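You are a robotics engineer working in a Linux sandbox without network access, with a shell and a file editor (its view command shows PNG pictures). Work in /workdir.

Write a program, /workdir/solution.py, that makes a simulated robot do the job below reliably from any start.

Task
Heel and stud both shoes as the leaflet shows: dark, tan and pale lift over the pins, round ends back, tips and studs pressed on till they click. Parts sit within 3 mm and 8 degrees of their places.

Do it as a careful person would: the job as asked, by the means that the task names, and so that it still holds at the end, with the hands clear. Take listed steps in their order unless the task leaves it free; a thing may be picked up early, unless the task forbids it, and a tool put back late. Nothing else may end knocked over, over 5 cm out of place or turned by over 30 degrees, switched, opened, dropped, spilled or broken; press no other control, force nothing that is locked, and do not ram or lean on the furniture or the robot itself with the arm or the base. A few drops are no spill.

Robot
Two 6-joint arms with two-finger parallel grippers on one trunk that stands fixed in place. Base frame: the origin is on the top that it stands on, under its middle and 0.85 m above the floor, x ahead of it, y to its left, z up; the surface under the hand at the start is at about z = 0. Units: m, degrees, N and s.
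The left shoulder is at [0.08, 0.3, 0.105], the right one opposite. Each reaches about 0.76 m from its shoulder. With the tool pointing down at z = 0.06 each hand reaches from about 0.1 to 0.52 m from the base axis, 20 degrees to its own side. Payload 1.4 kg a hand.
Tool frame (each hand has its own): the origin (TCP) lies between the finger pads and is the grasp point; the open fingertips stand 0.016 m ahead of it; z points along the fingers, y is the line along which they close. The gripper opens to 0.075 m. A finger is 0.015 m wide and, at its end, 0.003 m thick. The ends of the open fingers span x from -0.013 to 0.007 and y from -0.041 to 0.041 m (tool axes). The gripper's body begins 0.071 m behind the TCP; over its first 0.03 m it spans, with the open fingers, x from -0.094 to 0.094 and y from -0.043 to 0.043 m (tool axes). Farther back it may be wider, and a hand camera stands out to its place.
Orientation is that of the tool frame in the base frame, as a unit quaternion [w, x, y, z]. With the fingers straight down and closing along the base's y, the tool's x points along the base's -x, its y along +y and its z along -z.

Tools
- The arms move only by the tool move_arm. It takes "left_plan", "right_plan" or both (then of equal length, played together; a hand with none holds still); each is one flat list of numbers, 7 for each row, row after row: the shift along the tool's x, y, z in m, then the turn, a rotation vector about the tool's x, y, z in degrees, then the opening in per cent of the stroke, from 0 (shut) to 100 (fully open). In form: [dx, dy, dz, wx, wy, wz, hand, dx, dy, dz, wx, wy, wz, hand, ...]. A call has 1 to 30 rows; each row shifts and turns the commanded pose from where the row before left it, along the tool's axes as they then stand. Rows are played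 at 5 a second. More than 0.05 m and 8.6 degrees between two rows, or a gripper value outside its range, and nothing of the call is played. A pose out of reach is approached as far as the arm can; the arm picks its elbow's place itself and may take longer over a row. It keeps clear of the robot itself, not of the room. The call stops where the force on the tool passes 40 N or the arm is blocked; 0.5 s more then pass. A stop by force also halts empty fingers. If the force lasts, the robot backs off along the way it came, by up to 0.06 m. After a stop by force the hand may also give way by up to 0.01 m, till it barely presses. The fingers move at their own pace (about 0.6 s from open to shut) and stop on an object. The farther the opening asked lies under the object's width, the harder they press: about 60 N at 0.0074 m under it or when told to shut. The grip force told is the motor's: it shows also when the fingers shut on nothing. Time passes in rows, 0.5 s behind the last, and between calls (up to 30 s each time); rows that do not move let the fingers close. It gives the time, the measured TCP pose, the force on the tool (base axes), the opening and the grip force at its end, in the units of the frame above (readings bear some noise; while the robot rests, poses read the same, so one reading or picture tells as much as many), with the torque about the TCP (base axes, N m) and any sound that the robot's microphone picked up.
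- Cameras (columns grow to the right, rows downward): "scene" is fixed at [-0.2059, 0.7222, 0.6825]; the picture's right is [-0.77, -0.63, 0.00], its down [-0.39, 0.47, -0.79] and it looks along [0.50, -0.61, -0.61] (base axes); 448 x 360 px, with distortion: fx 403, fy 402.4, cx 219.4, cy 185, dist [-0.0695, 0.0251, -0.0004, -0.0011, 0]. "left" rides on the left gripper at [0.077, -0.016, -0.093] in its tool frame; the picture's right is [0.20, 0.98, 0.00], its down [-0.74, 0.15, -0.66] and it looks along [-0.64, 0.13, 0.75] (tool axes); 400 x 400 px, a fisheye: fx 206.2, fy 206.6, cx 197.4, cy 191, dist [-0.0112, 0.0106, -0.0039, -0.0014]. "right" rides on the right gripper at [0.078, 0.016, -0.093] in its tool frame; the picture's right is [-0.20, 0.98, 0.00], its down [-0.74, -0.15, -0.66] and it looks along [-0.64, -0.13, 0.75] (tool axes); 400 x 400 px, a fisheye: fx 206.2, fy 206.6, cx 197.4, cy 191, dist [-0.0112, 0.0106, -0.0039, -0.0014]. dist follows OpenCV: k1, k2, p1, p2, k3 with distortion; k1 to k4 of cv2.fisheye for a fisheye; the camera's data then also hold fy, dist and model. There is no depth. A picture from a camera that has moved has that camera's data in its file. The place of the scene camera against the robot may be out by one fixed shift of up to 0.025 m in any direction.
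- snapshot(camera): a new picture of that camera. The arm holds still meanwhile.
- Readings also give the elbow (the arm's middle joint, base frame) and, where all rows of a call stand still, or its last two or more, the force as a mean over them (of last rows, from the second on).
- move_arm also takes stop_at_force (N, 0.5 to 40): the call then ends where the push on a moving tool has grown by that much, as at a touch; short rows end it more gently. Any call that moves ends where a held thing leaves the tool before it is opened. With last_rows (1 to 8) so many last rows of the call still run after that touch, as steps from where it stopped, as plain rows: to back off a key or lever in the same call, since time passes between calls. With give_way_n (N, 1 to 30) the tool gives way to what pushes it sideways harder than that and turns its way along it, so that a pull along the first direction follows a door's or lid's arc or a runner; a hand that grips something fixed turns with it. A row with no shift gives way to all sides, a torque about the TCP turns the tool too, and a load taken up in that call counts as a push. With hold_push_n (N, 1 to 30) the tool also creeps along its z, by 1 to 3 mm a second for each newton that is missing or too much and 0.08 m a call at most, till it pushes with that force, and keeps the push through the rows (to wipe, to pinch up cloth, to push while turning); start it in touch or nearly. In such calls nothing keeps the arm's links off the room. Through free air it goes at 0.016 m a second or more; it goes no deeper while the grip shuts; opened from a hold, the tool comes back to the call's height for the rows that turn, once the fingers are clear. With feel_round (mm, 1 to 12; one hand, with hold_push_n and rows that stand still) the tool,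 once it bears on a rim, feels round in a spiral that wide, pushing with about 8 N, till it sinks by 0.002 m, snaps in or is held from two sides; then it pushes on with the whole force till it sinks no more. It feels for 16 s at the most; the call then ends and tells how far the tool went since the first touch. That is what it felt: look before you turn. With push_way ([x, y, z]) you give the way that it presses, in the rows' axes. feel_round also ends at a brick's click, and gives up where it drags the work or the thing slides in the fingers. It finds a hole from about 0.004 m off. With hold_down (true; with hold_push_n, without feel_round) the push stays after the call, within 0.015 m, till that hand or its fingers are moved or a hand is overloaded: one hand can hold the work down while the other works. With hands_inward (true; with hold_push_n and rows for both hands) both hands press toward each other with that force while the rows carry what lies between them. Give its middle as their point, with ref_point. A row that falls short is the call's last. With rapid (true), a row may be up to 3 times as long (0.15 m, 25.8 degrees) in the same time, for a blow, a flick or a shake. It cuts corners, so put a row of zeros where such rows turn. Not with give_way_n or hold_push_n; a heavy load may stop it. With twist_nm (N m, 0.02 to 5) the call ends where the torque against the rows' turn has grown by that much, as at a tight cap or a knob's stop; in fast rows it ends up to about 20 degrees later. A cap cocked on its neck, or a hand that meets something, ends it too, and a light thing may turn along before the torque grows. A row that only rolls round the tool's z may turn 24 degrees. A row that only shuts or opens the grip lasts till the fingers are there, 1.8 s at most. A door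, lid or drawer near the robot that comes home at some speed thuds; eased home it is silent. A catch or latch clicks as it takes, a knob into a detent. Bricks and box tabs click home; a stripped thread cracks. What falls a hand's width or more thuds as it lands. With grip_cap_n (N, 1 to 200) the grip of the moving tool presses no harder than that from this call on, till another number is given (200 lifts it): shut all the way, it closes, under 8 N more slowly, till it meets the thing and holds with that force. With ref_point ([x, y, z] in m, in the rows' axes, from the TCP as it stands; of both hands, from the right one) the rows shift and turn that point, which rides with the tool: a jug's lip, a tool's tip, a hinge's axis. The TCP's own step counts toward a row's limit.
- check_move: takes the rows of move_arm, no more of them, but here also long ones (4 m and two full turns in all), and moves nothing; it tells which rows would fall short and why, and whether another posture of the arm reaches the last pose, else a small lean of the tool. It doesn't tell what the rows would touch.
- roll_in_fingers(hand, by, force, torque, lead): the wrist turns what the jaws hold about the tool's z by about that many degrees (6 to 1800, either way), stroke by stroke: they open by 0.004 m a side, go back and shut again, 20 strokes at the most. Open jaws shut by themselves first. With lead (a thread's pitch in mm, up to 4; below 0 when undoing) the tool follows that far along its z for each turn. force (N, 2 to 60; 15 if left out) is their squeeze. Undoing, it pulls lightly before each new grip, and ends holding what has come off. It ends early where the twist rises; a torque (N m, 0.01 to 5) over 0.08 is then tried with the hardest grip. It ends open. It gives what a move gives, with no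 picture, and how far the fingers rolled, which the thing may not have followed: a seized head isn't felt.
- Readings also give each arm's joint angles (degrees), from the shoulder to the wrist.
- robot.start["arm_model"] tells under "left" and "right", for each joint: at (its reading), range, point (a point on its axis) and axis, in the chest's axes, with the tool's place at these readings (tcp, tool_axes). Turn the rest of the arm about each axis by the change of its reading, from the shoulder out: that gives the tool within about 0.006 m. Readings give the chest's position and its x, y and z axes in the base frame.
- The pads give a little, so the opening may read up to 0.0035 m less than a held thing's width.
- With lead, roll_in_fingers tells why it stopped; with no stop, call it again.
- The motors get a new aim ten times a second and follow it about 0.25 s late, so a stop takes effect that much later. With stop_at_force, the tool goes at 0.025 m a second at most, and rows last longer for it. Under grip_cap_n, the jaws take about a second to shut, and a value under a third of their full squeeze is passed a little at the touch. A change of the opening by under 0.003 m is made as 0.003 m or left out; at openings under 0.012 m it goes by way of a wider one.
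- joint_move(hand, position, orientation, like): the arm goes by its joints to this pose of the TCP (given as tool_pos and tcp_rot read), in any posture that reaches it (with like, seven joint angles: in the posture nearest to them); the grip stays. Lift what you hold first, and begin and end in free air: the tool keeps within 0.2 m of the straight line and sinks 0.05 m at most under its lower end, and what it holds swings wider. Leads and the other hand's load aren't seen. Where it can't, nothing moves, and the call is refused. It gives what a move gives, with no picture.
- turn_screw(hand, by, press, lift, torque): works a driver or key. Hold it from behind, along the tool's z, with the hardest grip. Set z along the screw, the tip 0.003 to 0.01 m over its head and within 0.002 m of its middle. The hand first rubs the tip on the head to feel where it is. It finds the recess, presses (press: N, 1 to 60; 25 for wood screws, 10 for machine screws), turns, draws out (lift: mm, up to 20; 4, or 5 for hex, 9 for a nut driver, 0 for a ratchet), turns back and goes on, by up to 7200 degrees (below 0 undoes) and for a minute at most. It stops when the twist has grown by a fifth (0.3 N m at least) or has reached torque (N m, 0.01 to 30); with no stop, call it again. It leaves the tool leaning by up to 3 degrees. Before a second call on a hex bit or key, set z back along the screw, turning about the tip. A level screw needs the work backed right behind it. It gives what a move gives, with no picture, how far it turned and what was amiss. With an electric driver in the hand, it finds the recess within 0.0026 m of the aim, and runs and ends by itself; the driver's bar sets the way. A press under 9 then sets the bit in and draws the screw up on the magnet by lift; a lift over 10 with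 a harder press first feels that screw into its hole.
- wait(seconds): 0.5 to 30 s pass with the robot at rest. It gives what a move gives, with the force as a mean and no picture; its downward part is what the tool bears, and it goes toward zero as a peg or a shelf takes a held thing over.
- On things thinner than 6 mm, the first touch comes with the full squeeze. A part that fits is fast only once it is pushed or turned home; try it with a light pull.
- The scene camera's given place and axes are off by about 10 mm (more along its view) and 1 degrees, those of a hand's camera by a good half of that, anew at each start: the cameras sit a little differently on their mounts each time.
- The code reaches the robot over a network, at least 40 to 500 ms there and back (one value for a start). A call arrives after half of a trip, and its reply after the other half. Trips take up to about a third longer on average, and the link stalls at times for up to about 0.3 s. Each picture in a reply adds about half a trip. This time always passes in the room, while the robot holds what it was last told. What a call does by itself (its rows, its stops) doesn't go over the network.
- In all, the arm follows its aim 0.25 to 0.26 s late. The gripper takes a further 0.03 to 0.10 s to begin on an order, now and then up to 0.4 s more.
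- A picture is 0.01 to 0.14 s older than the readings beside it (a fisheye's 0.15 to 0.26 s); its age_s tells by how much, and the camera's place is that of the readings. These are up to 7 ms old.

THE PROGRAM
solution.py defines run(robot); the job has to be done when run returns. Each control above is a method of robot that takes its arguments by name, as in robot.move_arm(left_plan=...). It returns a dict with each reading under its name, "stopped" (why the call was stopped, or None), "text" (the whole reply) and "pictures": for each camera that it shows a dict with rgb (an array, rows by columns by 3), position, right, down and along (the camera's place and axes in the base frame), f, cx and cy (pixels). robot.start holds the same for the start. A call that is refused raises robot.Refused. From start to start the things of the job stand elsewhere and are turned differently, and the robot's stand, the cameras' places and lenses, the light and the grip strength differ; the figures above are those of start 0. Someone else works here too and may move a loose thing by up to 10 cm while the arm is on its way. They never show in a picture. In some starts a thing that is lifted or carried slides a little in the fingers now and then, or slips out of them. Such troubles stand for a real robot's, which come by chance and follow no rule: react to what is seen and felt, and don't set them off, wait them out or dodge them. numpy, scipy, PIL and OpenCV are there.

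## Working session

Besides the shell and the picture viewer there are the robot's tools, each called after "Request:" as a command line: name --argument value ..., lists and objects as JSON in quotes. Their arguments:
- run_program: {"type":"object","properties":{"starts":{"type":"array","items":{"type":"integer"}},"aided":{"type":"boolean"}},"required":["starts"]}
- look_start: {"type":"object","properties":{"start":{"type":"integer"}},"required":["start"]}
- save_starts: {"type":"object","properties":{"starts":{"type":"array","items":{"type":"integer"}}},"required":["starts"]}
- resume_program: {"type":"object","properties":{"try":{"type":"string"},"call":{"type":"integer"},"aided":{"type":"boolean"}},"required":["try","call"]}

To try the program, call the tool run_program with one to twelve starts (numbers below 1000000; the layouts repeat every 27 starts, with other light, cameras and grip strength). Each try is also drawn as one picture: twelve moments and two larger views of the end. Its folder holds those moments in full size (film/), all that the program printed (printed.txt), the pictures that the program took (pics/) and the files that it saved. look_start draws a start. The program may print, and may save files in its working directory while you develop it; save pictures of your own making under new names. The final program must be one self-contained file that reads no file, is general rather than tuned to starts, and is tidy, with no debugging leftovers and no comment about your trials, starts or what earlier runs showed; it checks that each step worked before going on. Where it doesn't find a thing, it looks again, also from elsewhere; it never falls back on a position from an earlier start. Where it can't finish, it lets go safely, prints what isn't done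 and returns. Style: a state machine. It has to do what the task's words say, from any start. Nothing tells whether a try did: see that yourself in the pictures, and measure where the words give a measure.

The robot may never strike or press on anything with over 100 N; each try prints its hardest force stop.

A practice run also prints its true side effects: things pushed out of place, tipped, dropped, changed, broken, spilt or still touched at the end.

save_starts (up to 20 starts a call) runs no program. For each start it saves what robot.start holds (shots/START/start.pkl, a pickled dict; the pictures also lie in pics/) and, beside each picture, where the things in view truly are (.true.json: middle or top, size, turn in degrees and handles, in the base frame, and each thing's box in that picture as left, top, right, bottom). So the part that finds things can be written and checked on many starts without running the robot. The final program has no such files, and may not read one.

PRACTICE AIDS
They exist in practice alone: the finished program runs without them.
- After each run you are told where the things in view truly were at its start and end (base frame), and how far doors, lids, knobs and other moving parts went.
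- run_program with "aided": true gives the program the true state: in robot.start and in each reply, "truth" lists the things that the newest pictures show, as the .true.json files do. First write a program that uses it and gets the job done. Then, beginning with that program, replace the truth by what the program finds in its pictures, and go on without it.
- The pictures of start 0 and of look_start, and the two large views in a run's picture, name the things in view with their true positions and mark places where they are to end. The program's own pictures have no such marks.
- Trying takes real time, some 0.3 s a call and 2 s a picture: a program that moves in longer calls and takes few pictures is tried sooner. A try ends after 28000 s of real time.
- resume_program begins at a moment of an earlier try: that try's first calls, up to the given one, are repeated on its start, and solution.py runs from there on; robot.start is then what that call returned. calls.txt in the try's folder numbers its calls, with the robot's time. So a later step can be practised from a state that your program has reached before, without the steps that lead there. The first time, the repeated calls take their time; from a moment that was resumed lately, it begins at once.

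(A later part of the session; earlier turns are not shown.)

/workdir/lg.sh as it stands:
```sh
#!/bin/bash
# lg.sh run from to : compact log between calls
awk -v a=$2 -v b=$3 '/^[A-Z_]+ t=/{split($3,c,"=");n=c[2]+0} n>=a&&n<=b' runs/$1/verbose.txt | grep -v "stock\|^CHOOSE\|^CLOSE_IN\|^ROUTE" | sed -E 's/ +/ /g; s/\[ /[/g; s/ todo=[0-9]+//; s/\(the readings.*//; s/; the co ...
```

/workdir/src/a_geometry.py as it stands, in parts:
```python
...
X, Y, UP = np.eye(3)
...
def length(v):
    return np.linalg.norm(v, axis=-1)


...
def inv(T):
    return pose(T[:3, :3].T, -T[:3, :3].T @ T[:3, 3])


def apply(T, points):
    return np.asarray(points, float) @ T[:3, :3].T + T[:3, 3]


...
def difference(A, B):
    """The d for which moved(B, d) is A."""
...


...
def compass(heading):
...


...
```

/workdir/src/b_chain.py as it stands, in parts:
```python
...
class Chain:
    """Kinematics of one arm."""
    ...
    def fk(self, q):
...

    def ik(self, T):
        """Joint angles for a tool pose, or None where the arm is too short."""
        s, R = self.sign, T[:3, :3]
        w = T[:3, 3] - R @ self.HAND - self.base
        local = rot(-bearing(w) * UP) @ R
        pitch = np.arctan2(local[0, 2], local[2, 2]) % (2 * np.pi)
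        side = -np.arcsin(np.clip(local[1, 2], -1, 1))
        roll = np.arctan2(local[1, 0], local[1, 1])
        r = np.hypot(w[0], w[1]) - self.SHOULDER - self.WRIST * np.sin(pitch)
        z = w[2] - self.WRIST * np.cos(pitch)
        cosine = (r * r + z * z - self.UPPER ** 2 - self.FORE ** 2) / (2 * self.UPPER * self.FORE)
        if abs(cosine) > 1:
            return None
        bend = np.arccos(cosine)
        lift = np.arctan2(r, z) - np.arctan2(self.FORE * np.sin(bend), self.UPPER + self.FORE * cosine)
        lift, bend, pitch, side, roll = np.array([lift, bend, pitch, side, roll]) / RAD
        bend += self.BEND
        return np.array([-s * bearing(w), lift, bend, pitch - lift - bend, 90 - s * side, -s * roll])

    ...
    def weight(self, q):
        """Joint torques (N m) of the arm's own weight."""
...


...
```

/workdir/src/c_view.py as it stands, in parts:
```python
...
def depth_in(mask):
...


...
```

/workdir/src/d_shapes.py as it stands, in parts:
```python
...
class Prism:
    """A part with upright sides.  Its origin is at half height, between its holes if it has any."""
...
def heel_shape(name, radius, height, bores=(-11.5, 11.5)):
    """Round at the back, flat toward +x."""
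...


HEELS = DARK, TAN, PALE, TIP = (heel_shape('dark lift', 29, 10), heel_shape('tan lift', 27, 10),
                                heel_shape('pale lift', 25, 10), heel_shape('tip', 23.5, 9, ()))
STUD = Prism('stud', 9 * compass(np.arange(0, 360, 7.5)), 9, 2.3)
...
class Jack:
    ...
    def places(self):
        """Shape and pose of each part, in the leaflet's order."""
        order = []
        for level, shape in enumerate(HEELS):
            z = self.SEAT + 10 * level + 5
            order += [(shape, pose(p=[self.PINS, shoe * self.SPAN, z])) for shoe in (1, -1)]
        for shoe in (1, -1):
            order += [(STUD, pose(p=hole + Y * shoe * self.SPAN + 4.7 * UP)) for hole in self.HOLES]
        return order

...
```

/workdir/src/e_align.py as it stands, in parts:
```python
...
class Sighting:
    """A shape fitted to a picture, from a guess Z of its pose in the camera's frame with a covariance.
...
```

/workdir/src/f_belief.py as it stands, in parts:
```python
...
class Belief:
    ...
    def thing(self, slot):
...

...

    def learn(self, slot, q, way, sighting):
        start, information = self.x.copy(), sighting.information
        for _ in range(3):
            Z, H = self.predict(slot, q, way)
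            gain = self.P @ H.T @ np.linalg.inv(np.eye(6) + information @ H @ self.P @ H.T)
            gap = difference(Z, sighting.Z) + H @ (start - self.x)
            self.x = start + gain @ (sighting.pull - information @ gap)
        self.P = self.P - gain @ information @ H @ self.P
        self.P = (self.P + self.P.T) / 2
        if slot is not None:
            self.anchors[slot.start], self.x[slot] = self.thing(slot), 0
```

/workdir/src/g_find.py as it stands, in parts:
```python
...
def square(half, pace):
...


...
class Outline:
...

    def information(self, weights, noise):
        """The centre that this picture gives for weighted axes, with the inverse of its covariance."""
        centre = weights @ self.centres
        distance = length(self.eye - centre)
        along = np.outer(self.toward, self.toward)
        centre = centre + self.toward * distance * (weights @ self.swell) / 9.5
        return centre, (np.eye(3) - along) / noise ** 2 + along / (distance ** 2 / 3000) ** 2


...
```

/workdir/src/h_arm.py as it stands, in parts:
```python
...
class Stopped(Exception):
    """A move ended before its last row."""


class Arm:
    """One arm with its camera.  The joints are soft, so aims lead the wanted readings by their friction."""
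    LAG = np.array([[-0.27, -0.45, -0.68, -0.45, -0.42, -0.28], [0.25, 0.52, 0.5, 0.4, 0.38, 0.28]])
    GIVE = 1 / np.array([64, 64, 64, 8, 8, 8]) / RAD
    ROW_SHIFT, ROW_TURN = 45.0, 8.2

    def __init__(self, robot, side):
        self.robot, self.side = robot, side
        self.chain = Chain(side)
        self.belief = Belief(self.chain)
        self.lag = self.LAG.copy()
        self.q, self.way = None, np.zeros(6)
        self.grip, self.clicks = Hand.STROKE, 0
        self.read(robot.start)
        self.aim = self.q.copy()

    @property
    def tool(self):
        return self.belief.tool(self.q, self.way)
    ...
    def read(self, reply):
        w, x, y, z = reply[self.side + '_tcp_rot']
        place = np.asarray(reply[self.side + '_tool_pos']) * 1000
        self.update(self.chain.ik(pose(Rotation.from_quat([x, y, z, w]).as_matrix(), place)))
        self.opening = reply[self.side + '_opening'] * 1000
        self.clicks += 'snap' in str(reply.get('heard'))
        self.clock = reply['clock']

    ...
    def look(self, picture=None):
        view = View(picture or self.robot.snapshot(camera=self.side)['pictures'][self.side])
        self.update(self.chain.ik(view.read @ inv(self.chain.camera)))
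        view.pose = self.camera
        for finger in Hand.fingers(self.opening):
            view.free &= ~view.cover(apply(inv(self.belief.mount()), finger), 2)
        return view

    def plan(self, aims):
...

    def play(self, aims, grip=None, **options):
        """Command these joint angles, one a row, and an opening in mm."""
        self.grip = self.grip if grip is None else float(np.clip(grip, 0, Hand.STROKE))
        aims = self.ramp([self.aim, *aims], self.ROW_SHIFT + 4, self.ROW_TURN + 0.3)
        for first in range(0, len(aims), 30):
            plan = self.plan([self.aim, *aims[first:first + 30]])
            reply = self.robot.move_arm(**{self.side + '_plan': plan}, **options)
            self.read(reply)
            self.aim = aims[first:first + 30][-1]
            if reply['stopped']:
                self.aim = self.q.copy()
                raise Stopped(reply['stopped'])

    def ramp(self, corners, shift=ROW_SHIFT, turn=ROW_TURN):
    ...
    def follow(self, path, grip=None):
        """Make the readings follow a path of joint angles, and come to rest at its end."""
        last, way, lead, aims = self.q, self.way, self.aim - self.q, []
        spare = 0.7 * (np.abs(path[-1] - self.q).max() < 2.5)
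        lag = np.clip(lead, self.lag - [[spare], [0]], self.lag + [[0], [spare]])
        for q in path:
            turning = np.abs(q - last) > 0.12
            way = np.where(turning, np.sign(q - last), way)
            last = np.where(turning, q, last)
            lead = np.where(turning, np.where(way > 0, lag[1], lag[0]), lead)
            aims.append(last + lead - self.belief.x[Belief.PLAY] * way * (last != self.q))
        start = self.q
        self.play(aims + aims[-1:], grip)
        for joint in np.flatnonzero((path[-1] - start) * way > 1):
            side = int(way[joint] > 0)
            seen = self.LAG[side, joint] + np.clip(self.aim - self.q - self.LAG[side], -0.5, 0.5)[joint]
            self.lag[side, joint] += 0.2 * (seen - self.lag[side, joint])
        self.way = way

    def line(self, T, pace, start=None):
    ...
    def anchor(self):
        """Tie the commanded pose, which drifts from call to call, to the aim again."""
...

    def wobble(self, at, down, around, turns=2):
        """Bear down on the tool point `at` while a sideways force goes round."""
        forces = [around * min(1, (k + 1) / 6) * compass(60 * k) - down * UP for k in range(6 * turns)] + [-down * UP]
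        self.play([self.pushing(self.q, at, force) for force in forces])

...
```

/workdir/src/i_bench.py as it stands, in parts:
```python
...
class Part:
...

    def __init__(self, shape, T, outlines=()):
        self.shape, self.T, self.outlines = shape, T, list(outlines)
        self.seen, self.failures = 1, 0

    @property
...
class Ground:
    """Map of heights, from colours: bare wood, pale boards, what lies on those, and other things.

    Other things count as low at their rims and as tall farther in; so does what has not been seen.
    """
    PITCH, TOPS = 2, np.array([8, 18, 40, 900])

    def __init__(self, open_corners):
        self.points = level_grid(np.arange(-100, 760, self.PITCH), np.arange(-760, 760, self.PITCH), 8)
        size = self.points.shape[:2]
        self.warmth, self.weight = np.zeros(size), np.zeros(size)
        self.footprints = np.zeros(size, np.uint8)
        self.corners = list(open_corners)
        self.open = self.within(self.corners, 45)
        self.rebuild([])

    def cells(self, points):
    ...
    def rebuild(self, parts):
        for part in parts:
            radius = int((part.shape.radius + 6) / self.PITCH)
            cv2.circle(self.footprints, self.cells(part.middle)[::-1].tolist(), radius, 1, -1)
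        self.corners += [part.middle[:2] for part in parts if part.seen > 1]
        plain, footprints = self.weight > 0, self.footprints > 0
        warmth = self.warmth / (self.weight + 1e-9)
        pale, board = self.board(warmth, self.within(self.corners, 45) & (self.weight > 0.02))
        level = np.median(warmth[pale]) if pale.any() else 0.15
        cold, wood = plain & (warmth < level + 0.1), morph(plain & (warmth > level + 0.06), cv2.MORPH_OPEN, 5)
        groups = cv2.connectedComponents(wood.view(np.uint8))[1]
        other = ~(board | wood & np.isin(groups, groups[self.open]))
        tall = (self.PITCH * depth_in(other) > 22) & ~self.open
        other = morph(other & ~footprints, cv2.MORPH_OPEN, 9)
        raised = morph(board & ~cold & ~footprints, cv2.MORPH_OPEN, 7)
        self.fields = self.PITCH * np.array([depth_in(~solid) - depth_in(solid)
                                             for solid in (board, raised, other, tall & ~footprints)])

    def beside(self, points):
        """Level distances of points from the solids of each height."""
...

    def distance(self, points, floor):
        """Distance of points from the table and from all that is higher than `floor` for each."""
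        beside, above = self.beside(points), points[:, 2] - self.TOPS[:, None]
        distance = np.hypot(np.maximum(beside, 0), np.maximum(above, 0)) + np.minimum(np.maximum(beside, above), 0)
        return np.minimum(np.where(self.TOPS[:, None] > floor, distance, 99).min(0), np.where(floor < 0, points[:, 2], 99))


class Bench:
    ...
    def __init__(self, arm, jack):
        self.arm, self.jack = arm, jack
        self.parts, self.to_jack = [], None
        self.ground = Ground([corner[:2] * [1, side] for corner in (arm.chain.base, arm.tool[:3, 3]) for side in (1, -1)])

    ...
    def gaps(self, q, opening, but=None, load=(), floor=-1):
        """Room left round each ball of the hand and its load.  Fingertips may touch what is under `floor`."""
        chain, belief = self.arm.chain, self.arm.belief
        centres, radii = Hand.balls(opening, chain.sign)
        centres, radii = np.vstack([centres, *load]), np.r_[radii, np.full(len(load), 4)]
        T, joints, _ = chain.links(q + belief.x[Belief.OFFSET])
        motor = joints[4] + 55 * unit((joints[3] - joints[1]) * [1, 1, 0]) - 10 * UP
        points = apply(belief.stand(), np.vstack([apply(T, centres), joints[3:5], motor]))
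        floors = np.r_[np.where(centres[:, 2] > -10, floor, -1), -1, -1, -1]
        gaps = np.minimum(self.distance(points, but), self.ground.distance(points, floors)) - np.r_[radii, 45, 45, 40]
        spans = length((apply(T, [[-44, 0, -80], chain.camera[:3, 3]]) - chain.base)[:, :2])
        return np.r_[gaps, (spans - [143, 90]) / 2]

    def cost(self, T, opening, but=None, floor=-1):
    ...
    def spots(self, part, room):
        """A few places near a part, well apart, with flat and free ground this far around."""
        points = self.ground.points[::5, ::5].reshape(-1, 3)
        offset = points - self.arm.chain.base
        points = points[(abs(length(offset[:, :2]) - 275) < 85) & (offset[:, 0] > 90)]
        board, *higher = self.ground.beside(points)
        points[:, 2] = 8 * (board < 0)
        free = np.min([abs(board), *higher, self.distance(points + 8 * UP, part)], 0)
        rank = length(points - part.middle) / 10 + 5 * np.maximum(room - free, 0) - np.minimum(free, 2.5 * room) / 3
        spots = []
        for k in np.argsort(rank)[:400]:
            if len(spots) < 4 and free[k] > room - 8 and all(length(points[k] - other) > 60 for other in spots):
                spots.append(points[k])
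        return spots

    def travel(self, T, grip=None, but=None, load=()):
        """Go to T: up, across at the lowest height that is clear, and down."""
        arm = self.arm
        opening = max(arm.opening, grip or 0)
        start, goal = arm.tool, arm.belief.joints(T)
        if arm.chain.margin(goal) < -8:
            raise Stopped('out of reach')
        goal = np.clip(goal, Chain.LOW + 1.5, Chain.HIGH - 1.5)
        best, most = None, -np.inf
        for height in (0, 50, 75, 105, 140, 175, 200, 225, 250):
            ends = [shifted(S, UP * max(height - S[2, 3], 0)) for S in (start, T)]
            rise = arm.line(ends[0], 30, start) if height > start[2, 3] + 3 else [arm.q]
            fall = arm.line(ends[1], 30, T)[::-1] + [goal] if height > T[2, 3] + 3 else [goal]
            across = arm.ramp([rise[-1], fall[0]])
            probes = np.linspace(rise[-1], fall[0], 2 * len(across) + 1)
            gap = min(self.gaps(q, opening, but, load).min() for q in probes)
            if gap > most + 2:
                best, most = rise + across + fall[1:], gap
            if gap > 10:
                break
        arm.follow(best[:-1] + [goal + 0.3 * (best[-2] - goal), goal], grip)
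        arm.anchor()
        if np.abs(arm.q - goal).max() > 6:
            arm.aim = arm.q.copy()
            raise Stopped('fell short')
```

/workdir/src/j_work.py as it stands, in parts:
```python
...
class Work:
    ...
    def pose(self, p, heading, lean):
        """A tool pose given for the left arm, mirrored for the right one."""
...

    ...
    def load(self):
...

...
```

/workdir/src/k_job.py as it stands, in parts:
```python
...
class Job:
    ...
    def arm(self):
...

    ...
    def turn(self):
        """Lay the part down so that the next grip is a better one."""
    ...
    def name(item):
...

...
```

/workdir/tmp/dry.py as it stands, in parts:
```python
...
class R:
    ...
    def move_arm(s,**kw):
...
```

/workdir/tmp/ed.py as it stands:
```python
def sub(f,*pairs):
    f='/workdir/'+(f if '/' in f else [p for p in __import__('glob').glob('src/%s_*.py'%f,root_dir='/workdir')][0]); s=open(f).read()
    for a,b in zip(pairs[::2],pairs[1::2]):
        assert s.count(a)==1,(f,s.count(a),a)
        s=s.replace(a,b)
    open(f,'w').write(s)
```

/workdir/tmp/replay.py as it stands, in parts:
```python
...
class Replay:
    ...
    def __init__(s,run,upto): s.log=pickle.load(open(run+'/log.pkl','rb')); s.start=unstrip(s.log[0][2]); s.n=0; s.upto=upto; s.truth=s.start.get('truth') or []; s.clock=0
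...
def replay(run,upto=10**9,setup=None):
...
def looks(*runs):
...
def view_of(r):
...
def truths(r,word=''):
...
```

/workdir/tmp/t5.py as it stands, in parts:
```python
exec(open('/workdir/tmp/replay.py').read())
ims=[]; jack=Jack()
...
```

```bash
cd /workdir && cat > tmp/t7.py <<'E'
exec(open('/workdir/tmp/replay.py').read())
R=[]
for run in sys.argv[1:]:
    def setup(N):
        fol=N['Arm'].follow
        def new(s,path,grip=None):
            a=dict(run=run,side=s.side,q0=s.q.copy(),aim0=s.aim.copy(),way0=s.way.copy(),goal=path[-1],lag=s.lag.copy(),rows=len(path))
            fol(s,path,grip); f=sys._getframe(1); names=[]
            while f: names.append(f.f_code.co_name); f=f.f_back
            R.append(dict(a,q=s.q.copy(),aim=s.aim.copy(),way=s.way.copy(),n=s.robot.n,by=names[:names.index('run')]))
        N['Arm'].follow=new
    replay(run,setup=setup)
pickle.dump(R,open('/workdir/tmp/fol_%s.pkl'%sys.argv[1],'wb')); print(len(R))
E
(python3 tmp/t7.py 021_start0 021_start1 021_start5 021_start2 & python3 tmp/t7.py 021_start3 021_start6 021_start24; wait) | grep -v "^Not"
cat > tmp/t8.py <<'E'
exec(open('/workdir/tmp/c.py').read())
R=pickle.load(open('tmp/fol_021_start0.pkl','rb'))+pickle.load(open('tmp/fol_021_start3.pkl','rb'))
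for r in [r for r in R if 'servo' in r['by'] and r['side']=='right' and r['run'] in('021_start0','021_start5')][:26]:
    print(r['n'],'want',(r['goal']-r['q0'])[:4],'got',(r['q']-r['q0'])[:4],'lead0',(r['aim0']-r['q0'])[:4],'lead',(r['aim']-r['q'])[:4])
E
python3 tmp/t8.py
```

```text
437
crash TypeError("unsupported operand type(s) for -: 'NoneType' and 'float'")
526
31 want [-0.17 -0.94  5.83 -6.08] got [-0.48 -0.37  5.25 -5.45] lead0 [ 0.23  0.68 -0.65 -0.28] lead [-0.17 -1.11  1.04 -1.1 ]
33 want [-0.   -0.19 -0.84  1.23] got [-0.02 -0.4  -0.79  1.44] lead0 [-0.18 -1.08  0.96 -1.08] lead [-0.17 -0.88 -0.65  0.17]
35 want [-0.02 -0.46  1.47 -1.98] got [-0.01 -0.61  1.58 -2.12] lead0 [-0.18 -0.83 -0.68  0.19] lead [-0.17 -0.7   0.46 -0.41]
44 want [ -0.14  -8.89  21.39 -22.33] got [ -0.31  -8.27  20.86 -21.68] lead0 [-0.27  0.8  -0.84  0.55] lead [-0.32 -1.16  1.05 -1.09]
46 want [ 0.18 -1.3   1.97 -2.61] got [ 0.32 -1.24  2.55 -2.81] lead0 [-0.28 -1.08  0.88 -0.96] lead [ 0.35 -0.69  0.04 -0.34]
48 want [-0.17  1.07 -3.19  3.08] got [-0.28  0.72 -2.79  2.3 ] lead0 [ 0.36 -0.64 -0.01 -0.36] lead [-0.38  0.91 -1.03  1.16]
77 want [-0.35 -0.07  2.94 -2.83] got [-0.75  0.08  3.14 -2.81] lead0 [ 0.22  0.64 -0.52 -0.55] lead [-0.17  0.56  0.28 -0.49]
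79 want [ 0.38 -1.24  2.24 -2.97] got [ 0.49 -0.98  2.24 -2.67] lead0 [-0.18  0.66  0.13 -0.42] lead [ 0.37 -0.87  0.45 -0.78]
81 want [-0.1   1.08 -2.97  2.97] got [-0.49  0.77 -2.42  2.47] lead0 [ 0.42 -0.85  0.47 -0.75] lead [-0.2   0.98 -1.21  1.03]
90 want [  0.32  -8.55  19.37 -19.72] got [  0.39  -8.4   19.37 -19.73] lead0 [-0.36  0.83 -1.01  0.57] lead [ 0.3  -0.84  0.56 -0.49]
92 want [-0.01  0.63 -1.74  1.55] got [ 0.07  0.19 -1.16  1.3 ] lead0 [ 0.34 -0.78  0.56 -0.58] lead [ 0.27  1.19 -1.38  0.86]
94 want [-0.07  0.48 -0.65  0.32] got [-0.04  0.89 -1.08  0.62] lead0 [ 0.26  1.22 -1.43  0.87] lead [ 0.3   0.85 -1.02  0.6 ]
123 want [-0.4   0.24  1.51 -0.77] got [-0.71  0.09  1.75 -1.05] lead0 [ 0.29  0.34 -0.61 -0.4 ] lead [-0.26  0.65  0.28 -0.25]
125 want [ 0.6  -0.07  0.38 -0.77] got [ 0.89  0.07  0.25 -0.41] lead0 [-0.21  0.66  0.34 -0.4 ] lead [ 0.19  0.59  0.6  -0.9 ]
127 want [-0.16 -1.36  3.09 -4.22] got [-0.38 -1.01  2.71 -3.47] lead0 [ 0.18  0.64  0.57 -0.93] lead [-0.35 -1.07  0.85 -1.29]
159 want [-0.15 -0.42  4.27 -4.54] got [-0.52 -0.14  3.87 -3.87] lead0 [ 0.23  0.67 -0.64 -0.31] lead [-0.12 -0.9   0.95 -1.15]
161 want [ 0.4  -0.18  0.29 -0.65] got [ 0.67 -0.38  0.78 -1.07] lead0 [-0.07 -0.88  0.93 -1.16] lead [ 0.21 -0.73  0.45 -0.77]
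198 want [ 0.16 -0.5   4.56 -4.42] got [ 0.22 -0.16  4.53 -4.28] lead0 [ 0.36  0.41  0.24 -0.87] lead [ 0.32 -0.81  0.66 -0.88]
200 want [-0.05 -1.03  1.66 -2.27] got [ 0.05 -1.02  1.9  -2.49] lead0 [ 0.31 -0.71  0.53 -0.86] lead [ 0.26 -0.75  0.39 -0.69]
202 want [ 0.07  1.54 -3.25  3.38] got [ 0.02  0.83 -2.23  2.6 ] lead0 [ 0.24 -0.69  0.38 -0.75] lead [ 0.23  1.24 -1.58  1.07]
322 want [-0.02  0.64  2.25 -2.43] got [ 0.32  0.99  2.4  -2.6 ] lead0 [ 0.43 -0.67  0.64 -0.67] lead [ 0.11  0.32  0.5  -0.53]
324 want [-0.29 -1.04  1.03 -1.41] got [-0.44 -1.26  0.98 -1.15] lead0 [ 0.17  0.35  0.43 -0.54] lead [-0.35 -0.53  0.61 -0.85]
326 want [ 0.25  0.67 -0.57  0.37] got [ 0.68  0.9  -0.6   0.67] lead0 [-0.36 -0.59  0.77 -1.02] lead [ 0.11  0.45 -0.57  0.14]
402 want [-0.27 -0.66  4.46 -5.31] got [-0.34 -0.79  4.37 -5.07] lead0 [ 0.24 -0.1   0.29 -0.75] lead [-0.27 -0.51  0.57 -0.76]
37 want [-0.32  0.09  1.64 -1.4 ] got [-0.45 -0.15  1.55 -1.27] lead0 [ 0.01 -0.82  0.31 -0.35] lead [-0.19 -0.68  0.64 -0.82]
39 want [-0.1  -0.34  1.27 -1.21] got [-0.13 -0.16  1.16 -0.99] lead0 [-0.29 -0.8   0.79 -0.84] lead [-0.16 -1.    0.91 -1.06]
```

```bash
cd /workdir && cat > tmp/t8.py <<'E'
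exec(open('/workdir/tmp/c.py').read())
R=pickle.load(open('tmp/fol_021_start0.pkl','rb'))+pickle.load(open('tmp/fol_021_start3.pkl','rb'))
R=[r for r in R if r['by'][0]=='travel' or r['by'][1] in('close_in','servo')]
for j in range(6):
    rows=[]
    for r in R:
        d=(r['q']-r['q0'])[j]
        if abs(d)>0.6 and r['way'][j]*d>0: rows.append((np.sign(d),Chain(r['side']).weight(r['q'])[j],(r['aim']-r['q'])[j],(r['q']-r['goal'])[j],r['by'][0]=='travel',abs(d)))
    a=np.array(rows); s,w,l=a[:,0],a[:,1],a[:,2]
    A=np.c_[s,s*abs(w),np.ones(len(s)),w,s*a[:,4]]; c=np.linalg.lstsq(A,l,rcond=None)[0]
    A0=A[:,[0,2]]; c0=np.linalg.lstsq(A0,l,rcond=None)[0]
    print(j+1,len(a),'w %.1f..%.1f'%(w.min(),w.max()),c.round(3),'sd %.2f'%(l-A@c).std(),'plain %.2f'%(l-A0@c0).std(),'goal err sd %.2f'%a[:,3].std())
E
python3 tmp/t8.py
```

```text
1 319 w 0.0..0.0 [0.17 0.   0.   0.   0.08] sd 0.21 plain 0.22 goal err sd 0.29
2 446 w -0.4..8.7 [ 0.19  0.08  0.07 -0.02 -0.01] sd 0.27 plain 0.32 goal err sd 0.33
3 497 w 2.7..5.1 [ 0.15  0.1   0.22 -0.06 -0.09] sd 0.42 plain 0.43 goal err sd 0.44
4 491 w -0.6..1.1 [ 0.41  0.26 -0.09 -0.01 -0.12] sd 0.52 plain 0.53 goal err sd 0.53
5 290 w -0.3..0.2 [ 0.26  1.35 -0.   -0.6  -0.06] sd 0.32 plain 0.35 goal err sd 0.36
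6 299 w -0.0..0.0 [ 0.25  0.   -0.01  0.    0.08] sd 0.23 plain 0.23 goal err sd 0.25
```

```bash
cd /workdir
./lg.sh 021_start24 275 360 165 | grep -v "locate\|plan" | cut -c1-140; ./lg.sh 021_start2 268 300 165 | grep -v "locate\|plan"| cut -c1-140
```

```text
ADVANCE t=407 call=275
REACH t=407 call=275
GRASP t=420 call=283
 measure True 0.94/31/h0/s2.2 #286 open 49.0 [-0.3 -1.3 14.9] slant 19
CARRY t=424 call=286
 measure True 0.91/30/h0/s1.3 #289 open 49.0 [-0.5 -1. 15.3] slant 18
 jack True 0.91/61/h4/s0.3 #289 held at [-1.2 0.1 20.2] | err [1.4 -2.1 -0.8] tilt 1/2 dyaw -0
FIT t=433 call=289
 measure True 0.97/32/h0/s0.8 #291 open 49.0 [-0.6 -0.9 15.6] slant 19
 jack True 0.90/60/h4/s0.5 #291 held at [-1.4 0.4 8.5] | err [1.2 -2.8 -1.5] tilt 0/2 dyaw -0
 measure True 0.97/32/h0/s0.6 #293 open 49.0 [-0.7 -0.8 15.8] slant 19
 jack True 0.89/59/h4/s0.7 #293 held at [-0.7 -0.9 8. ] | err [0.9 -3.1 -2. ] tilt 0/2 dyaw -1
 measure True 0.97/32/h0/s0.6 #295 open 49.0 [-0.8 -0.8 16. ] slant 19
 jack True 0.90/60/h4/s0.3 #295 held at [0.2 -0.5 7.8] | err [1.8 -2.6 -1.2] tilt 0/2 dyaw -1
 wobble (3.5, 3) [8.3 -8.8 0.8]
 thread False (0, 0) [7.7 -10.6 3.5] | err [3.7 -1.5 -1.4] tilt 3/3 dyaw -0
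 measure True 0.97/35/h0/s1.1 #300 open 50.6 [-0.6 -0.8 15.5] slant 20
FIT t=448 call=300
 measure True 0.97/34/h0/s0.7 #302 open 50.6 [-0.5 -0.9 15.3] slant 20
 jack True 0.88/61/h4/s0.5 #302 held at [-0.1 2.7 9.6] | err [1.5 -2.4 -1.4] tilt 1/2 dyaw -1
 measure True 0.97/34/h0/s0.6 #304 open 50.6 [-0.3 -1. 15.1] slant 20
 jack True 0.90/61/h4/s0.4 #304 held at [-1. 0.7 7.5] | err [1.6 -2.5 -0.5] tilt 0/1 dyaw -1
 measure True 0.97/34/h0/s0.5 #306 open 50.6 [-0.2 -1. 15. ] slant 20
 jack True 0.88/60/h4/s0.6 #306 held at [0.5 0.8 7.4] | err [1. -2.4 -0.6] tilt 0/1 dyaw -1
 measure True 1.00/35/h0/s0.4 #308 open 50.6 [-0.2 -1. 14.9] slant 20
 jack True 0.90/61/h4/s0.9 #308 held at [1.4 -0.2 9.3] | err [1. -2.3 -0.7] tilt 0/1 dyaw -1
 wobble (3.5, 3) [7. -7.9 0.3]
 thread False (0, 0) [8.3 -7.8 3.9] | err [3.1 -0.6 -1. ] tilt 3/3 dyaw -1
 measure True 0.94/33/h0/s0.6 #313 open 50.6 [-0.2 -1. 14.7] slant 20
FIT t=464 call=313
 measure True 1.00/35/h0/s0.6 #315 open 50.6 [-0.1 -1.1 14.6] slant 20
 jack True 0.87/61/h4/s1.0 #315 held at [-1.7 3. 8.4] | err [0.8 -1.3 -0.6] tilt 0/1 dyaw -1
 measure True 1.00/35/h0/s0.3 #317 open 50.6 [-0. -1.1 14.5] slant 20
 jack True 0.87/61/h4/s0.8 #317 held at [-0.5 1.6 7.5] | err [1.1 -1.6 -0.5] tilt 0/1 dyaw -0
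 wobble (3.5, 3) [2.3 -1. -2. ]
 thread True (1.8, 0) [1.5 -0.3 1.2] | err [2.1 -1.4 -0.8] tilt 1/1 dyaw -1
SEAT t=474 call=319
 HEARD snap call 322
 press (27,) [-0. -1.3 -2.3 0. 0.2 -0.2] [0.9, 0.4, 28.2]
VERIFY t=482 call=325
 jack True 0.90/63/h4/s0.3 #326
 in_place True 0.60/29/h0/s1.4 #326 | err [0.6 -0.2 -0. ] tilt 0/0 dyaw -0
ADVANCE t=482 call=326
REACH t=482 call=326
GRASP t=497 call=334
 measure True 0.97/31/h0/s2.6 #337 open 49.0 [0. -1.1 15. ] slant 19
CARRY t=501 call=337
 measure True 0.97/32/h0/s1.0 #340 open 49.0 [-0.2 -0.8 15.3] slant 19
 jack True 0.98/43/h4/s0.4 #340 held at [-0.8 -0.2 27.1] | err [1.8 -2. -0.9] tilt 1/1 dyaw 0
FIT t=510 call=340
 measure True 0.94/33/h0/s1.4 #342 open 50.6 [0.1 -0.9 15.1] slant 20
 jack True 0.96/44/h4/s0.3 #342 held at [0.4 2.3 7. ] | err [2. -1.4 -0.9] tilt 2/2 dyaw -1
 measure True 0.83/29/h0/s0.6 0.86/31/h0/s1.4 #344 open 50.6 [0.2 -1. 14.9] slant 20
 jack True 0.96/45/h4/s0.3 #344 held at [-1.4 1.7 3.6] | err [2.1 -1.1 -0.4] tilt 1/2 dyaw -0
 measure True 1.00/35/h0/s0.4 #346 open 50.6 [0.2 -1. 14.8] slant 20
 jack True 0.96/44/h4/s1.1 #346 held at [-1.1 -0.4 10.9] | err [1.5 -1.2 -1.1] tilt 0/0 dyaw 0
 measure True 1.00/35/h0/s0.8 #348 open 50.6 [0.3 -1. 14.5] slant 20
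 jack True 0.96/45/h4/s0.5 #348 held at [-1.1 0.6 9.1] | err [2.5 -1.2 -0.9] tilt 0/0 dyaw 0
 wobble (3.5, 3) [1.9 -1.5 -2.4]
 thread True (0, 0) [2. -1. 0.7] | err [3.7 -0.7 -0.3] tilt 1/1 dyaw 0
SEAT t=524 call=350
 HEARD snap call 352
 press (27,) [0.4 0.1 -1.9 0.3 0.1 -0.1] [-0.5, -0.5, 22.3]
VERIFY t=532 call=355
 jack True 0.98/43/h4/s0.7 #356
 in_place True 0.98/47/h0/s1.0 #356 | err [1.6 0.3 -0. ] tilt 0/0 dyaw -0
ADVANCE t=532 call=356
CALIBRATE t=537 call=358
 find_jack True 0.81/76/h4/s1.9 [264.3 53.3 -0. ]
 jack True 0.71/56/h1/s2.4 #365
 jack True 0.90/53/h5/s1.7 #368
ADVANCE t=319 call=268
REACH t=319 call=268
GRASP t=330 call=276
 measure True 0.97/31/h0/s3.0 #279 open 49.0 [0. -1.9 14.6] slant 7
CARRY t=334 call=279
 measure True 0.79/26/h0/s0.8 0.82/27/h0/s0.4 #282 open 49.0 [-0.1 -1.8 14.7] slant 7
 jack True 0.87/55/h4/s0.8 #282 held at [-0.9 0.8 20.4] | err [1. -2. -2.6] tilt 1/2 dyaw 1
FIT t=339 call=282
 measure True 0.88/29/h0/s0.5 #284 open 49.0 [-0.1 -1.7 15. ] slant 6
 jack True 0.87/55/h4/s0.5 #284 held at [1.1 -0.5 7.2] | err [1. -2.2 -1.8] tilt 0/3 dyaw 1
 measure True 0.88/29/h0/s0.6 #286 open 49.0 [0.1 -1.7 15.3] slant 7
 jack True 0.87/55/h4/s0.6 #286 held at [0.4 0.7 8.2] | err [1.3 -2. -2.8] tilt 0/3 dyaw 1
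 wobble (3.5, 3) [1.1 -5.4 -0.2]
 thread True (0, 0) [1.3 -5. 1.9] | err [1.5 -1.7 -2. ] tilt 2/2 dyaw 0
SEAT t=347 call=288
 press (27,) [-0.5 -1.3 -3.5 -0.1 0.2 -0. ] [-1.3, 0.5, 24.2]
VERIFY t=353 call=294
 jack True 0.90/56/h4/s0.7 #295
 in_place True 0.46/22/h0/s2.7 #295 | err [-1.1 3.3 -3. ] tilt 0/10 dyaw -0
TAP t=353 call=295
 jack True 0.91/61/h4/s0.5 #298
 press (30,) [-0.6 3.2 -0.7 0.5 -0.3 0. ] [-0.6, 0.9, 30.8]
```

```bash
cd /workdir && cat > tmp/t9.py <<'E'
exec(open('/workdir/tmp/replay.py').read())
L=[r for r in looks('021_start24','021_start2') if r['side']=='left' and r['shape']=='tip' and r['held'] is not None and r['state'] in('carry','fit') and r['by']!='fit']
V=[view_of(r) for r in L]
for r in looks('021_start24','021_start2'):
    if r['state']=='verify' and r['side']=='left' and r['todo'] in(8,9,10):
        print([(n[:6],apply(inv(r['J']),c).round(1)) for n,c,t,y in truths(r,'heel') if c[2]>100 and ('tip' in n or 'pale' in n)])
def test(shape):
    E=[]
    for r,v in zip(L,V):
        to=inv(r['mount']); turn=np.kron(np.eye(2),to[:3,:3]); cov=turn@np.diag(np.square([3,1,3,1,3,1]))@turn.T
        f=Sighting(v,shape,to@r['held'],cov); T=r['pose']@f.Z
        c=min((c for n,c,t,y in truths(r,'tip')),key=lambda c:length(c-T[:3,3]))
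        E.append(np.r_[(T[:3,3]-c)@r['J'][:3,:3],f.share,int(r['run'][9:])])
    E=np.array(E); return [np.r_[E[E[:,4]==k,:4].mean(0),E[E[:,4]==k,1].std()] for k in(2,24)]
print(len(L))
for R,flat,h,b in ((23.5,28,9,.33),(23.5,28,9,.7),(23.5,28,9,1.0),(23.2,28,9,.5),(23,27.5,9,.33)):
    Prism.BEVEL=b; arc=compass(np.linspace(90,270,25))*R
    s=Prism('tip',np.vstack([arc,[[flat,-R,0],[flat,R,0]]])-.2*X,h,4.0,()); print(R,flat,h,b,*test(s))
E
python3 tmp/t9.py
```

```text
[('pale h', array([ -86.5, -100. ,  130. ])), ('pale h', array([-86.6, 100.1, 130. ]))]
[('pale h', array([ -86.5, -100. ,  130. ])), ('pale h', array([-86.6, 100.1, 130. ])), ('rubber', array([-85.6, 100. , 140. ]))]
[('pale h', array([ -87.5, -100. ,  130. ])), ('pale h', array([-86.6, 100.1, 130. ])), ('rubber', array([ -86.5, -100. ,  140. ])), ('rubber', array([-85.6, 100. , 140. ]))]
[('pale h', array([ -87.4, -100.6,  130. ])), ('pale h', array([-85.9, 100.6, 130. ]))]
[('pale h', array([ -87.4, -100.6,  130. ])), ('pale h', array([-85.9, 100.6, 130. ])), ('rubber', array([-84.1,  96.5, 143. ]))]
[('pale h', array([ -87.4, -100.6,  130. ])), ('pale h', array([-85.9, 100.6, 130. ])), ('rubber', array([-88.1,  96.7, 144. ]))]
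[('pale h', array([ -87.4, -100.6,  130. ])), ('pale h', array([-85.9, 100.6, 130. ])), ('rubber', array([-91. ,  97.9, 144. ]))]
[('pale h', array([ -87.4, -100.6,  130. ])), ('pale h', array([-85.9, 100.6, 130. ])), ('rubber', array([-84.9, 100.6, 140. ]))]
[('pale h', array([ -87.4, -100.6,  130. ])), ('pale h', array([-85.9, 100.6, 130. ])), ('rubber', array([-84.9, 100.6, 140. ])), ('rubber', array([-86.3, -99.6, 140. ]))]
40
23.5 28 9 0.33 [-2.54  3.41  0.93  0.82  7.56] [-0.65 -2.04 -0.94  0.97  1.24]
23.5 28 9 0.7 [-2.62  4.73  2.12  0.77  7.53] [-1.02 -0.58  0.11  0.91  1.46]
23.5 28 9 1.0 [-2.82  5.64  2.95  0.77  6.84] [-1.39 -0.26  0.32  0.91  1.72]
23.2 28 9 0.5 [-2.75  4.2   1.7   0.8   7.13] [-1.03 -0.77 -0.03  0.95  1.18]
23 27.5 9 0.33 [-2.63  4.85  2.23  0.82  7.31] [-0.98 -0.22  0.39  0.97  1.23]
```

```bash
cd /workdir && sed -i 's/E\[E\[:,4\]==k,:4\].mean(0)/np.median(E[(E[:,4]==k)\&(E[:,3]>.8),:4],0)/; s/^for R,flat,h,b in .*/for R,flat,h,b in ((23.5,28,9,.33),(23.1,27.6,9,.33),(23,27.5,9,.33),(23,28,9,.33),(23,28,8.5,.33),(23.3,28,8,.33)):/' tmp/t9.py && python3 tmp/t9.py | tail -6
```

```text
23.5 28 9 0.33 [-1.03 -0.78 -0.55  0.97  7.56] [-0.77 -1.76 -0.46  0.97  1.24]
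23.1 27.6 9 0.33 [-1.14  0.5   0.71  1.    7.31] [-0.97 -0.28  0.54  1.    1.23]
23 27.5 9 0.33 [-1.18  0.82  1.01  1.    7.31] [-1.04  0.06  0.81  0.97  1.23]
23 28 9 0.33 [-1.29  0.2   0.38  0.97  7.29] [-1.08 -0.67  0.24  1.    1.22]
23 28 8.5 0.33 [-1.29  0.37  0.47  0.97  7.19] [-1.14 -0.41  0.47  0.97  1.23]
23.3 28 8 0.33 [-1.14  0.02  0.26  0.94  7.08] [-0.99 -0.73  0.22  0.94  1.21]
```

```bash
cd /workdir/tmp && cat > e1.py <<'E'
from ed import sub
sub('b','''    def ik(self, T):
        """Joint angles for a tool pose, or None where the arm is too short."""''','''    def ik(self, T, stretch=False):
        """Joint angles for a tool pose.  Where the arm is too short: None, or those of the stretched arm."""''',
'''        if abs(cosine) > 1:
            return None
''','''        if abs(cosine) > 1 and not stretch:
            return None
        cosine = np.clip(cosine, -1, 1)
''')
sub('d',"heel_shape('tip', 23.5, 9, ())","heel_shape('tip', 23, 8.5, ())",
"hole + Y * shoe * self.SPAN + 4.7 * UP","hole + Y * shoe * self.SPAN + 5 * UP")
sub('f','''    def learn(self, slot, q, way, sighting):
        start, information = self.x.copy(), sighting.information
''','''    def learn(self, slot, q, way, seen, information, pull=0):
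        """Take in that the thing in a slot was seen at a pose in the camera's frame."""
        start = self.x.copy()
''','difference(Z, sighting.Z)','difference(Z, seen)','(sighting.pull - information','(pull - information',
'''            self.anchors[slot.start], self.x[slot] = self.thing(slot), 0
''','''            self.anchors[slot.start], self.x[slot] = self.thing(slot), 0

    def rest(self, heights, spreads, oddness):
        """Take in that the part lies at the likeliest of these heights."""
        k = self.PART.start + 2
        gaps, variances = heights - self.thing(self.PART)[2, 3], self.P[k, k] + np.square(spreads)
        best = np.argmin(gaps ** 2 / variances + np.log(variances) + oddness)
        gain = self.P[k] / variances[best]
        self.x, self.P = self.x + gain * gaps[best], self.P - np.outer(gain, self.P[k])
''')
sub('g','''    def information(self, weights, noise):
        """The centre that this picture gives for weighted axes, with the inverse of its covariance."""
        centre = weights @ self.centres
        distance = length(self.eye - centre)
        along = np.outer(self.toward, self.toward)
''','''    def information(self, weights):
        """The centre that this picture gives for weighted axes, with the inverse of its covariance."""
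        centre = weights @ self.centres
        distance = length(self.eye - centre)
        along, noise = np.outer(self.toward, self.toward), 0.25 + (36 - self.agreed) / 50
''','(distance ** 2 / 3000) ** 2','(distance ** 2 / 2000) ** 2')
sub('h','''    LAG = np.array([[-0.27, -0.45, -0.68, -0.45, -0.42, -0.28], [0.25, 0.52, 0.5, 0.4, 0.38, 0.28]])
''','''    LAG, LAG_PER_LOAD = np.array([[0.22, 0.19, 0.15, 0.36, 0.26, 0.27], [0, 0.08, 0.1, 0.26, 1.2, 0]])
''','''        self.lag = self.LAG.copy()
''','''        self.friction = np.ones(6)
''','''        self.aim = self.q.copy()

    @property
    def tool''','''        self.aim, self.trail = self.q.copy(), [self.q.copy()]

    @property
    def tool''',
"as_matrix(), place)))","as_matrix(), place), True))",
"view.read @ inv(self.chain.camera)))","view.read @ inv(self.chain.camera), True))",
'''            plan = self.plan([self.aim, *aims[first:first + 30]])
            reply = self.robot.move_arm(**{self.side + '_plan': plan}, **options)
            self.read(reply)
            self.aim = aims[first:first + 30][-1]
            if reply['stopped']:
                self.aim = self.q.copy()
                raise Stopped(reply['stopped'])
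''','''            rows = [self.aim, *aims[first:first + 30]]
            reply = self.robot.move_arm(**{self.side + '_plan': self.plan(rows)}, **options)
            self.read(reply)
            if reply['stopped']:
                self.trail += rows[1:np.argmin(length(np.array(rows) - self.q))]
                self.aim = self.q.copy()
                raise Stopped(reply['stopped'])
            self.aim, self.trail = rows[-1], self.trail[-90:] + rows[1:]

    def retreat(self, far):
        """Go back along the way that the arm came, till the tool is this far from here."""
        here, back = self.chain.fk(self.q)[:3, 3], [self.aim]
        while self.trail and length(self.chain.fk(back[-1])[:3, 3] - here) < far:
            back.append(self.trail.pop())
        trail = list(self.trail)
        try:
            self.play(back)
        finally:
            self.trail = trail
''',
'''        spare = 0.7 * (np.abs(path[-1] - self.q).max() < 2.5)
        lag = np.clip(lead, self.lag - [[spare], [0]], self.lag + [[0], [spare]])
''','''        usual = self.LAG + self.LAG_PER_LOAD * np.abs(self.chain.weight(path[-1]))
        least, spare = self.friction * usual, 0.6 * (np.abs(path[-1] - self.q).max() < 2.5)
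        lag = np.clip(lead, [-least - spare, least], [-least, least + spare])
''','''        for joint in np.flatnonzero((path[-1] - start) * way > 1):
            side = int(way[joint] > 0)
            seen = self.LAG[side, joint] + np.clip(self.aim - self.q - self.LAG[side], -0.5, 0.5)[joint]
            self.lag[side, joint] += 0.2 * (seen - self.lag[side, joint])
        self.way = way
''','''        seen = np.clip(way * (self.aim - self.q) / usual, 0.2, 1.9)
        self.friction += 0.1 * (seen - self.friction) * ((path[-1] - start) * way > 1)
        self.way = way
''',
'''    def wobble(self, at, down, around, turns=2):
        """Bear down on the tool point `at` while a sideways force goes round."""
        forces = [around * min(1, (k + 1) / 6) * compass(60 * k) - down * UP for k in range(6 * turns)] + [-down * UP]
''','''    def wobble(self, at, down, around):
        """Bear down on the tool point `at` while a sideways force goes round, swelling and fading."""
        forces = [around * min(1, (k + 1) / 4, (12 - k) / 4) * compass(72 * k) - down * UP for k in range(13)]
''')
sub('i','''    def __init__(self, shape, T, outlines=()):
        self.shape, self.T, self.outlines = shape, T, list(outlines)
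        self.seen, self.failures = 1, 0
''','''    def __init__(self, shape, T):
        self.shape, self.T = shape, T
        self.seen, self.plain = 1, True
        self.failures, self.bad_grips = 0, []
        self.outline, self.evidence = None, 0
''',
'''    Other things count as low at their rims and as tall farther in; so does what has not been seen.
    """
    PITCH, TOPS = 2, np.array([8, 18, 40, 900])
''','''    Other things count as low at their rims and as tall farther in; so does what has not been seen.
    The press, far out on the right, also has a lever that reaches over the table toward the robot.
    """
    PITCH = 2
    BOTTOMS, TOPS = np.array([[-99, -99, -99, -99, 170], [8, 18, 40, 900, 900]])
''',
'''        tall = (self.PITCH * depth_in(other) > 22) & ~self.open
''','''        tall = (self.PITCH * depth_in(other) > 22) & ~self.open & ~footprints
        lever = cv2.dilate((tall & (self.points[..., 1] < -430)).view(np.uint8), np.ones((50, 1)), anchor=(0, 0)) > 0
''','(board, raised, other, tall & ~footprints)','(board, raised, other, tall, lever)',
'''        beside, above = self.beside(points), points[:, 2] - self.TOPS[:, None]
''','''        beside = self.beside(points)
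        above = np.maximum(points[:, 2] - self.TOPS[:, None], self.BOTTOMS[:, None] - points[:, 2])
''',
"        self.parts, self.to_jack = [], None\n","        self.parts, self.bumps, self.to_jack = [], [], None\n",
'''        return np.r_[gaps, (spans - [143, 90]) / 2]
''','''        bumps = [4 * (np.abs(q - bump)[:4].max() - 5) for bump in self.bumps]
        return np.r_[gaps, (spans - [143, 90]) / 2, bumps]
''',
'''        arm.follow(best[:-1] + [goal + 0.3 * (best[-2] - goal), goal], grip)
        arm.anchor()
''','''        try:
            arm.follow(best[:-1] + [goal + 0.3 * (best[-2] - goal), goal], grip)
        except Stopped as stop:
            self.bumps += [arm.q] * stop.struck
            raise
        arm.anchor()
''',
"rank = length(points - part.middle) / 10 + 5 * np.maximum(room - free, 0) - np.minimum(free, 2.5 * room) / 3",
"""rank = (length(points - part.middle) / 10 + 5 * np.maximum(room - free, 0) - np.minimum(free, 2.5 * room) / 3
                + np.maximum(np.abs(points[:, 1]) - 330, 0) / 5)""")
sub('h','''    """A move ended before its last row."""
''','''    """A move ended before its last row."""

    @property
    def struck(self):
        return 'force' in str(self) or 'blocked' in str(self)
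''')
E
python3 e1.py; grep -h "STOPPED" ../runs/0*/verbose.txt | cut -c1-260 | sed -E 's/[0-9]+/N/g' | sort | uniq -c
```

```text
      2    STOPPED move_arm stopped in row N (left hand): the force on the tool passed its limit at N N (the readings are from after the stop); the commanded pose is now the measured one
     21    STOPPED move_arm stopped in row N (right hand): the arm was blocked (forearm on something outside); the commanded pose is now the measured one
      3    STOPPED move_arm stopped in row N (right hand): the arm was blocked (hand on something outside); the commanded pose is now the measured one
      1    STOPPED move_arm stopped in row N (right hand): the arm was blocked; the commanded pose is now the measured one
      2    STOPPED move_arm stopped in row N (right hand): the force on the tool passed its limit at N N (the readings are from after the stop); the commanded pose is now the measured one
      2    STOPPED move_arm stopped in row N (right hand): the held thing left the tool; the commanded pose is now the measured one
```

```bash
cd /workdir && for r in 021_start24 021_start2 021_start4; do echo $r; awk '/^CARRY/{c++} c==1' runs/$r/verbose.txt | grep "held at\|thread\|wobble\|in_place" | sed -E 's/ +/ /g; s/\[ /[/g; s/jack True//' | cut -c1-120; done
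```

```text
021_start24
  0.84/51/h4/s1.0 #54 held at [-0.1 0.4 48.5] | err [0.7 -0.9 -1.5] tilt 0/1 dyaw 0
  0.87/62/h4/s0.7 #56 held at [-1. -0.4 38.3] | err [0.9 -1.7 0.3] tilt 1/1 dyaw -0
  0.85/61/h4/s0.7 #58 held at [-0.2 0. 39.6] | err [1.7 -1.3 -0.4] tilt 0/1 dyaw -0
 wobble (3.5, 3) [4.7 -7.6 0.3]
 thread False (0, 0) [3.9 -8.1 34.8] | err [4. 0.8 -0.3] tilt 3/3 dyaw 0
  0.85/61/h4/s0.8 #65 held at [-0.6 1.6 37.6] | err [1.2 -1.7 0.6] tilt 1/2 dyaw -1
  0.85/61/h4/s0.7 #67 held at [-0. -0. 39.5] | err [0.8 -1.3 -0.5] tilt 0/1 dyaw -0
 thread True (0, 0) [0.9 -1.7 0.3] | err [1.8 -1.9 -0.7] tilt 1/1 dyaw -0
 in_place True 0.75/44/h1/s0.5 #72 | err [0.9 -0.3 -0. ] tilt 0/0 dyaw -0
021_start2
  0.87/54/h4/s1.8 #51 held at [-1.6 -1.9 49.2] | err [0.7 0.1 -0.8] tilt 0/0 dyaw 1
  0.90/60/h4/s1.2 #53 held at [-0.2 0.7 39.1] | err [0.9 -1.2 0.1] tilt 0/1 dyaw 0
 wobble (3.5, 3) [4.4 -5.9 -0. ]
 thread False (0, 0) [3.6 -5.4 35.3] | err [1.1 -0.1 0.3] tilt 3/2 dyaw 0
  0.90/60/h4/s0.9 #60 held at [-1.6 1.3 35.2] | err [0.5 -0.6 -0.8] tilt 1/2 dyaw -0
  0.90/61/h4/s1.4 #62 held at [0.4 1.3 39.1] | err [0.5 -1.6 -0.9] tilt 0/1 dyaw 0
  0.90/61/h4/s2.2 #64 held at [0.6 -0.6 39.6] | err [0.9 -0.5 -0.4] tilt 0/1 dyaw 0
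 thread True (0, 0) [0.5 -1.1 0.2] | err [0.8 -1. 0.2] tilt 1/0 dyaw 1
 in_place True 0.68/40/h0/s0.7 #69 | err [0.2 0.1 0. ] tilt 0/0 dyaw -0
021_start4
  0.84/56/h4/s0.9 #53 held at [0.2 -0.6 51.2] | err [1.2 -0.3 0.2] tilt 0/1 dyaw 0
  0.82/60/h4/s1.0 #55 held at [-0.4 0.5 39. ] | err [0.7 -0.1 -0. ] tilt 0/1 dyaw -0
 thread True (0, 0) [0. 0.1 -0.2] | err [1.1 -0.5 -0.2] tilt 1/1 dyaw 0
 in_place True 0.75/44/h1/s0.3 #60 | err [1.1 0.4 -0. ] tilt 0/0 dyaw -0
```

```bash
cd /workdir && cat > tmp/t9.py <<'E'
exec(open('/workdir/tmp/replay.py').read())
A=looks('021_start24','021_start2','021_start4')
for base,R0 in ((DARK,29),(TAN,27),(PALE,25)):
  L=[r for r in A if r['side']=='left' and r['shape']==base.name and r['held'] is not None and r['state'] in('carry','fit') and r['by']!='fit']
  V=[view_of(r) for r in L]
  for d in (0,.2,.4):
    arc=compass(np.linspace(90,270,25))*(R0-d); base.__init__(base.name,np.vstack([arc,[[28,d-R0,0],[28,R0-d,0]]])-.2*X,10-d,4.0,(-11.5,11.5))
    E=[]
    for r,v in zip(L,V):
        to=inv(r['mount']); turn=np.kron(np.eye(2),to[:3,:3]); cov=turn@np.diag(np.square([3,1,3,1,3,1]))@turn.T
        f=Sighting(v,base,to@r['held'],cov); T=r['pose']@f.Z
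        c=min((c for n,c,t,y in truths(r,base.name.split()[0])),key=lambda c:length(c-T[:3,3]))
        E.append(np.r_[(T[:3,3]-c)@r['J'][:3,:3],f.share,f.holes,int(r['run'][9:])])
    E=np.array(E); print(base.name,d,*[E[E[:,5]==k,:5].mean(0) for k in(2,24,4) if (E[:,5]==k).any()])
E
python3 tmp/t9.py
```

```text
dark lift 0 [ 1.8  -0.5  -0.13  0.9   2.  ] [ 2.06 -0.85  0.3   0.89  2.  ] [1.71 0.03 0.31 0.77 2.  ]
dark lift 0.2 [1.68 0.01 0.23 0.89 2.  ] [ 1.9  -0.28  0.69  0.88  2.  ] [1.56 0.57 0.67 0.76 2.  ]
dark lift 0.4 [1.57 0.47 0.55 0.88 2.  ] [1.71 0.26 1.06 0.86 2.  ] [1.41 1.16 1.09 0.77 2.  ]
tan lift 0 [ 0.54 -0.28 -0.02  0.98  1.86] [ 1.06 -0.27  0.34  0.97  2.  ]
tan lift 0.2 [0.44 0.34 0.41 0.97 2.  ] [0.9  0.28 0.74 0.95 2.  ]
tan lift 0.4 [0.31 0.88 0.78 0.96 2.  ] [0.74 0.86 1.15 0.95 2.  ]
pale lift 0 [ 0.2  -0.07  0.36  0.97  2.  ] [-0.22 -0.14  0.83  0.89  2.  ]
pale lift 0.2 [0.07 0.27 0.59 0.97 2.  ] [-0.37  0.45  1.21  0.91  2.  ]
pale lift 0.4 [-0.02  0.91  1.04  0.94  2.  ] [-0.52  1.01  1.56  0.91  2.  ]
```

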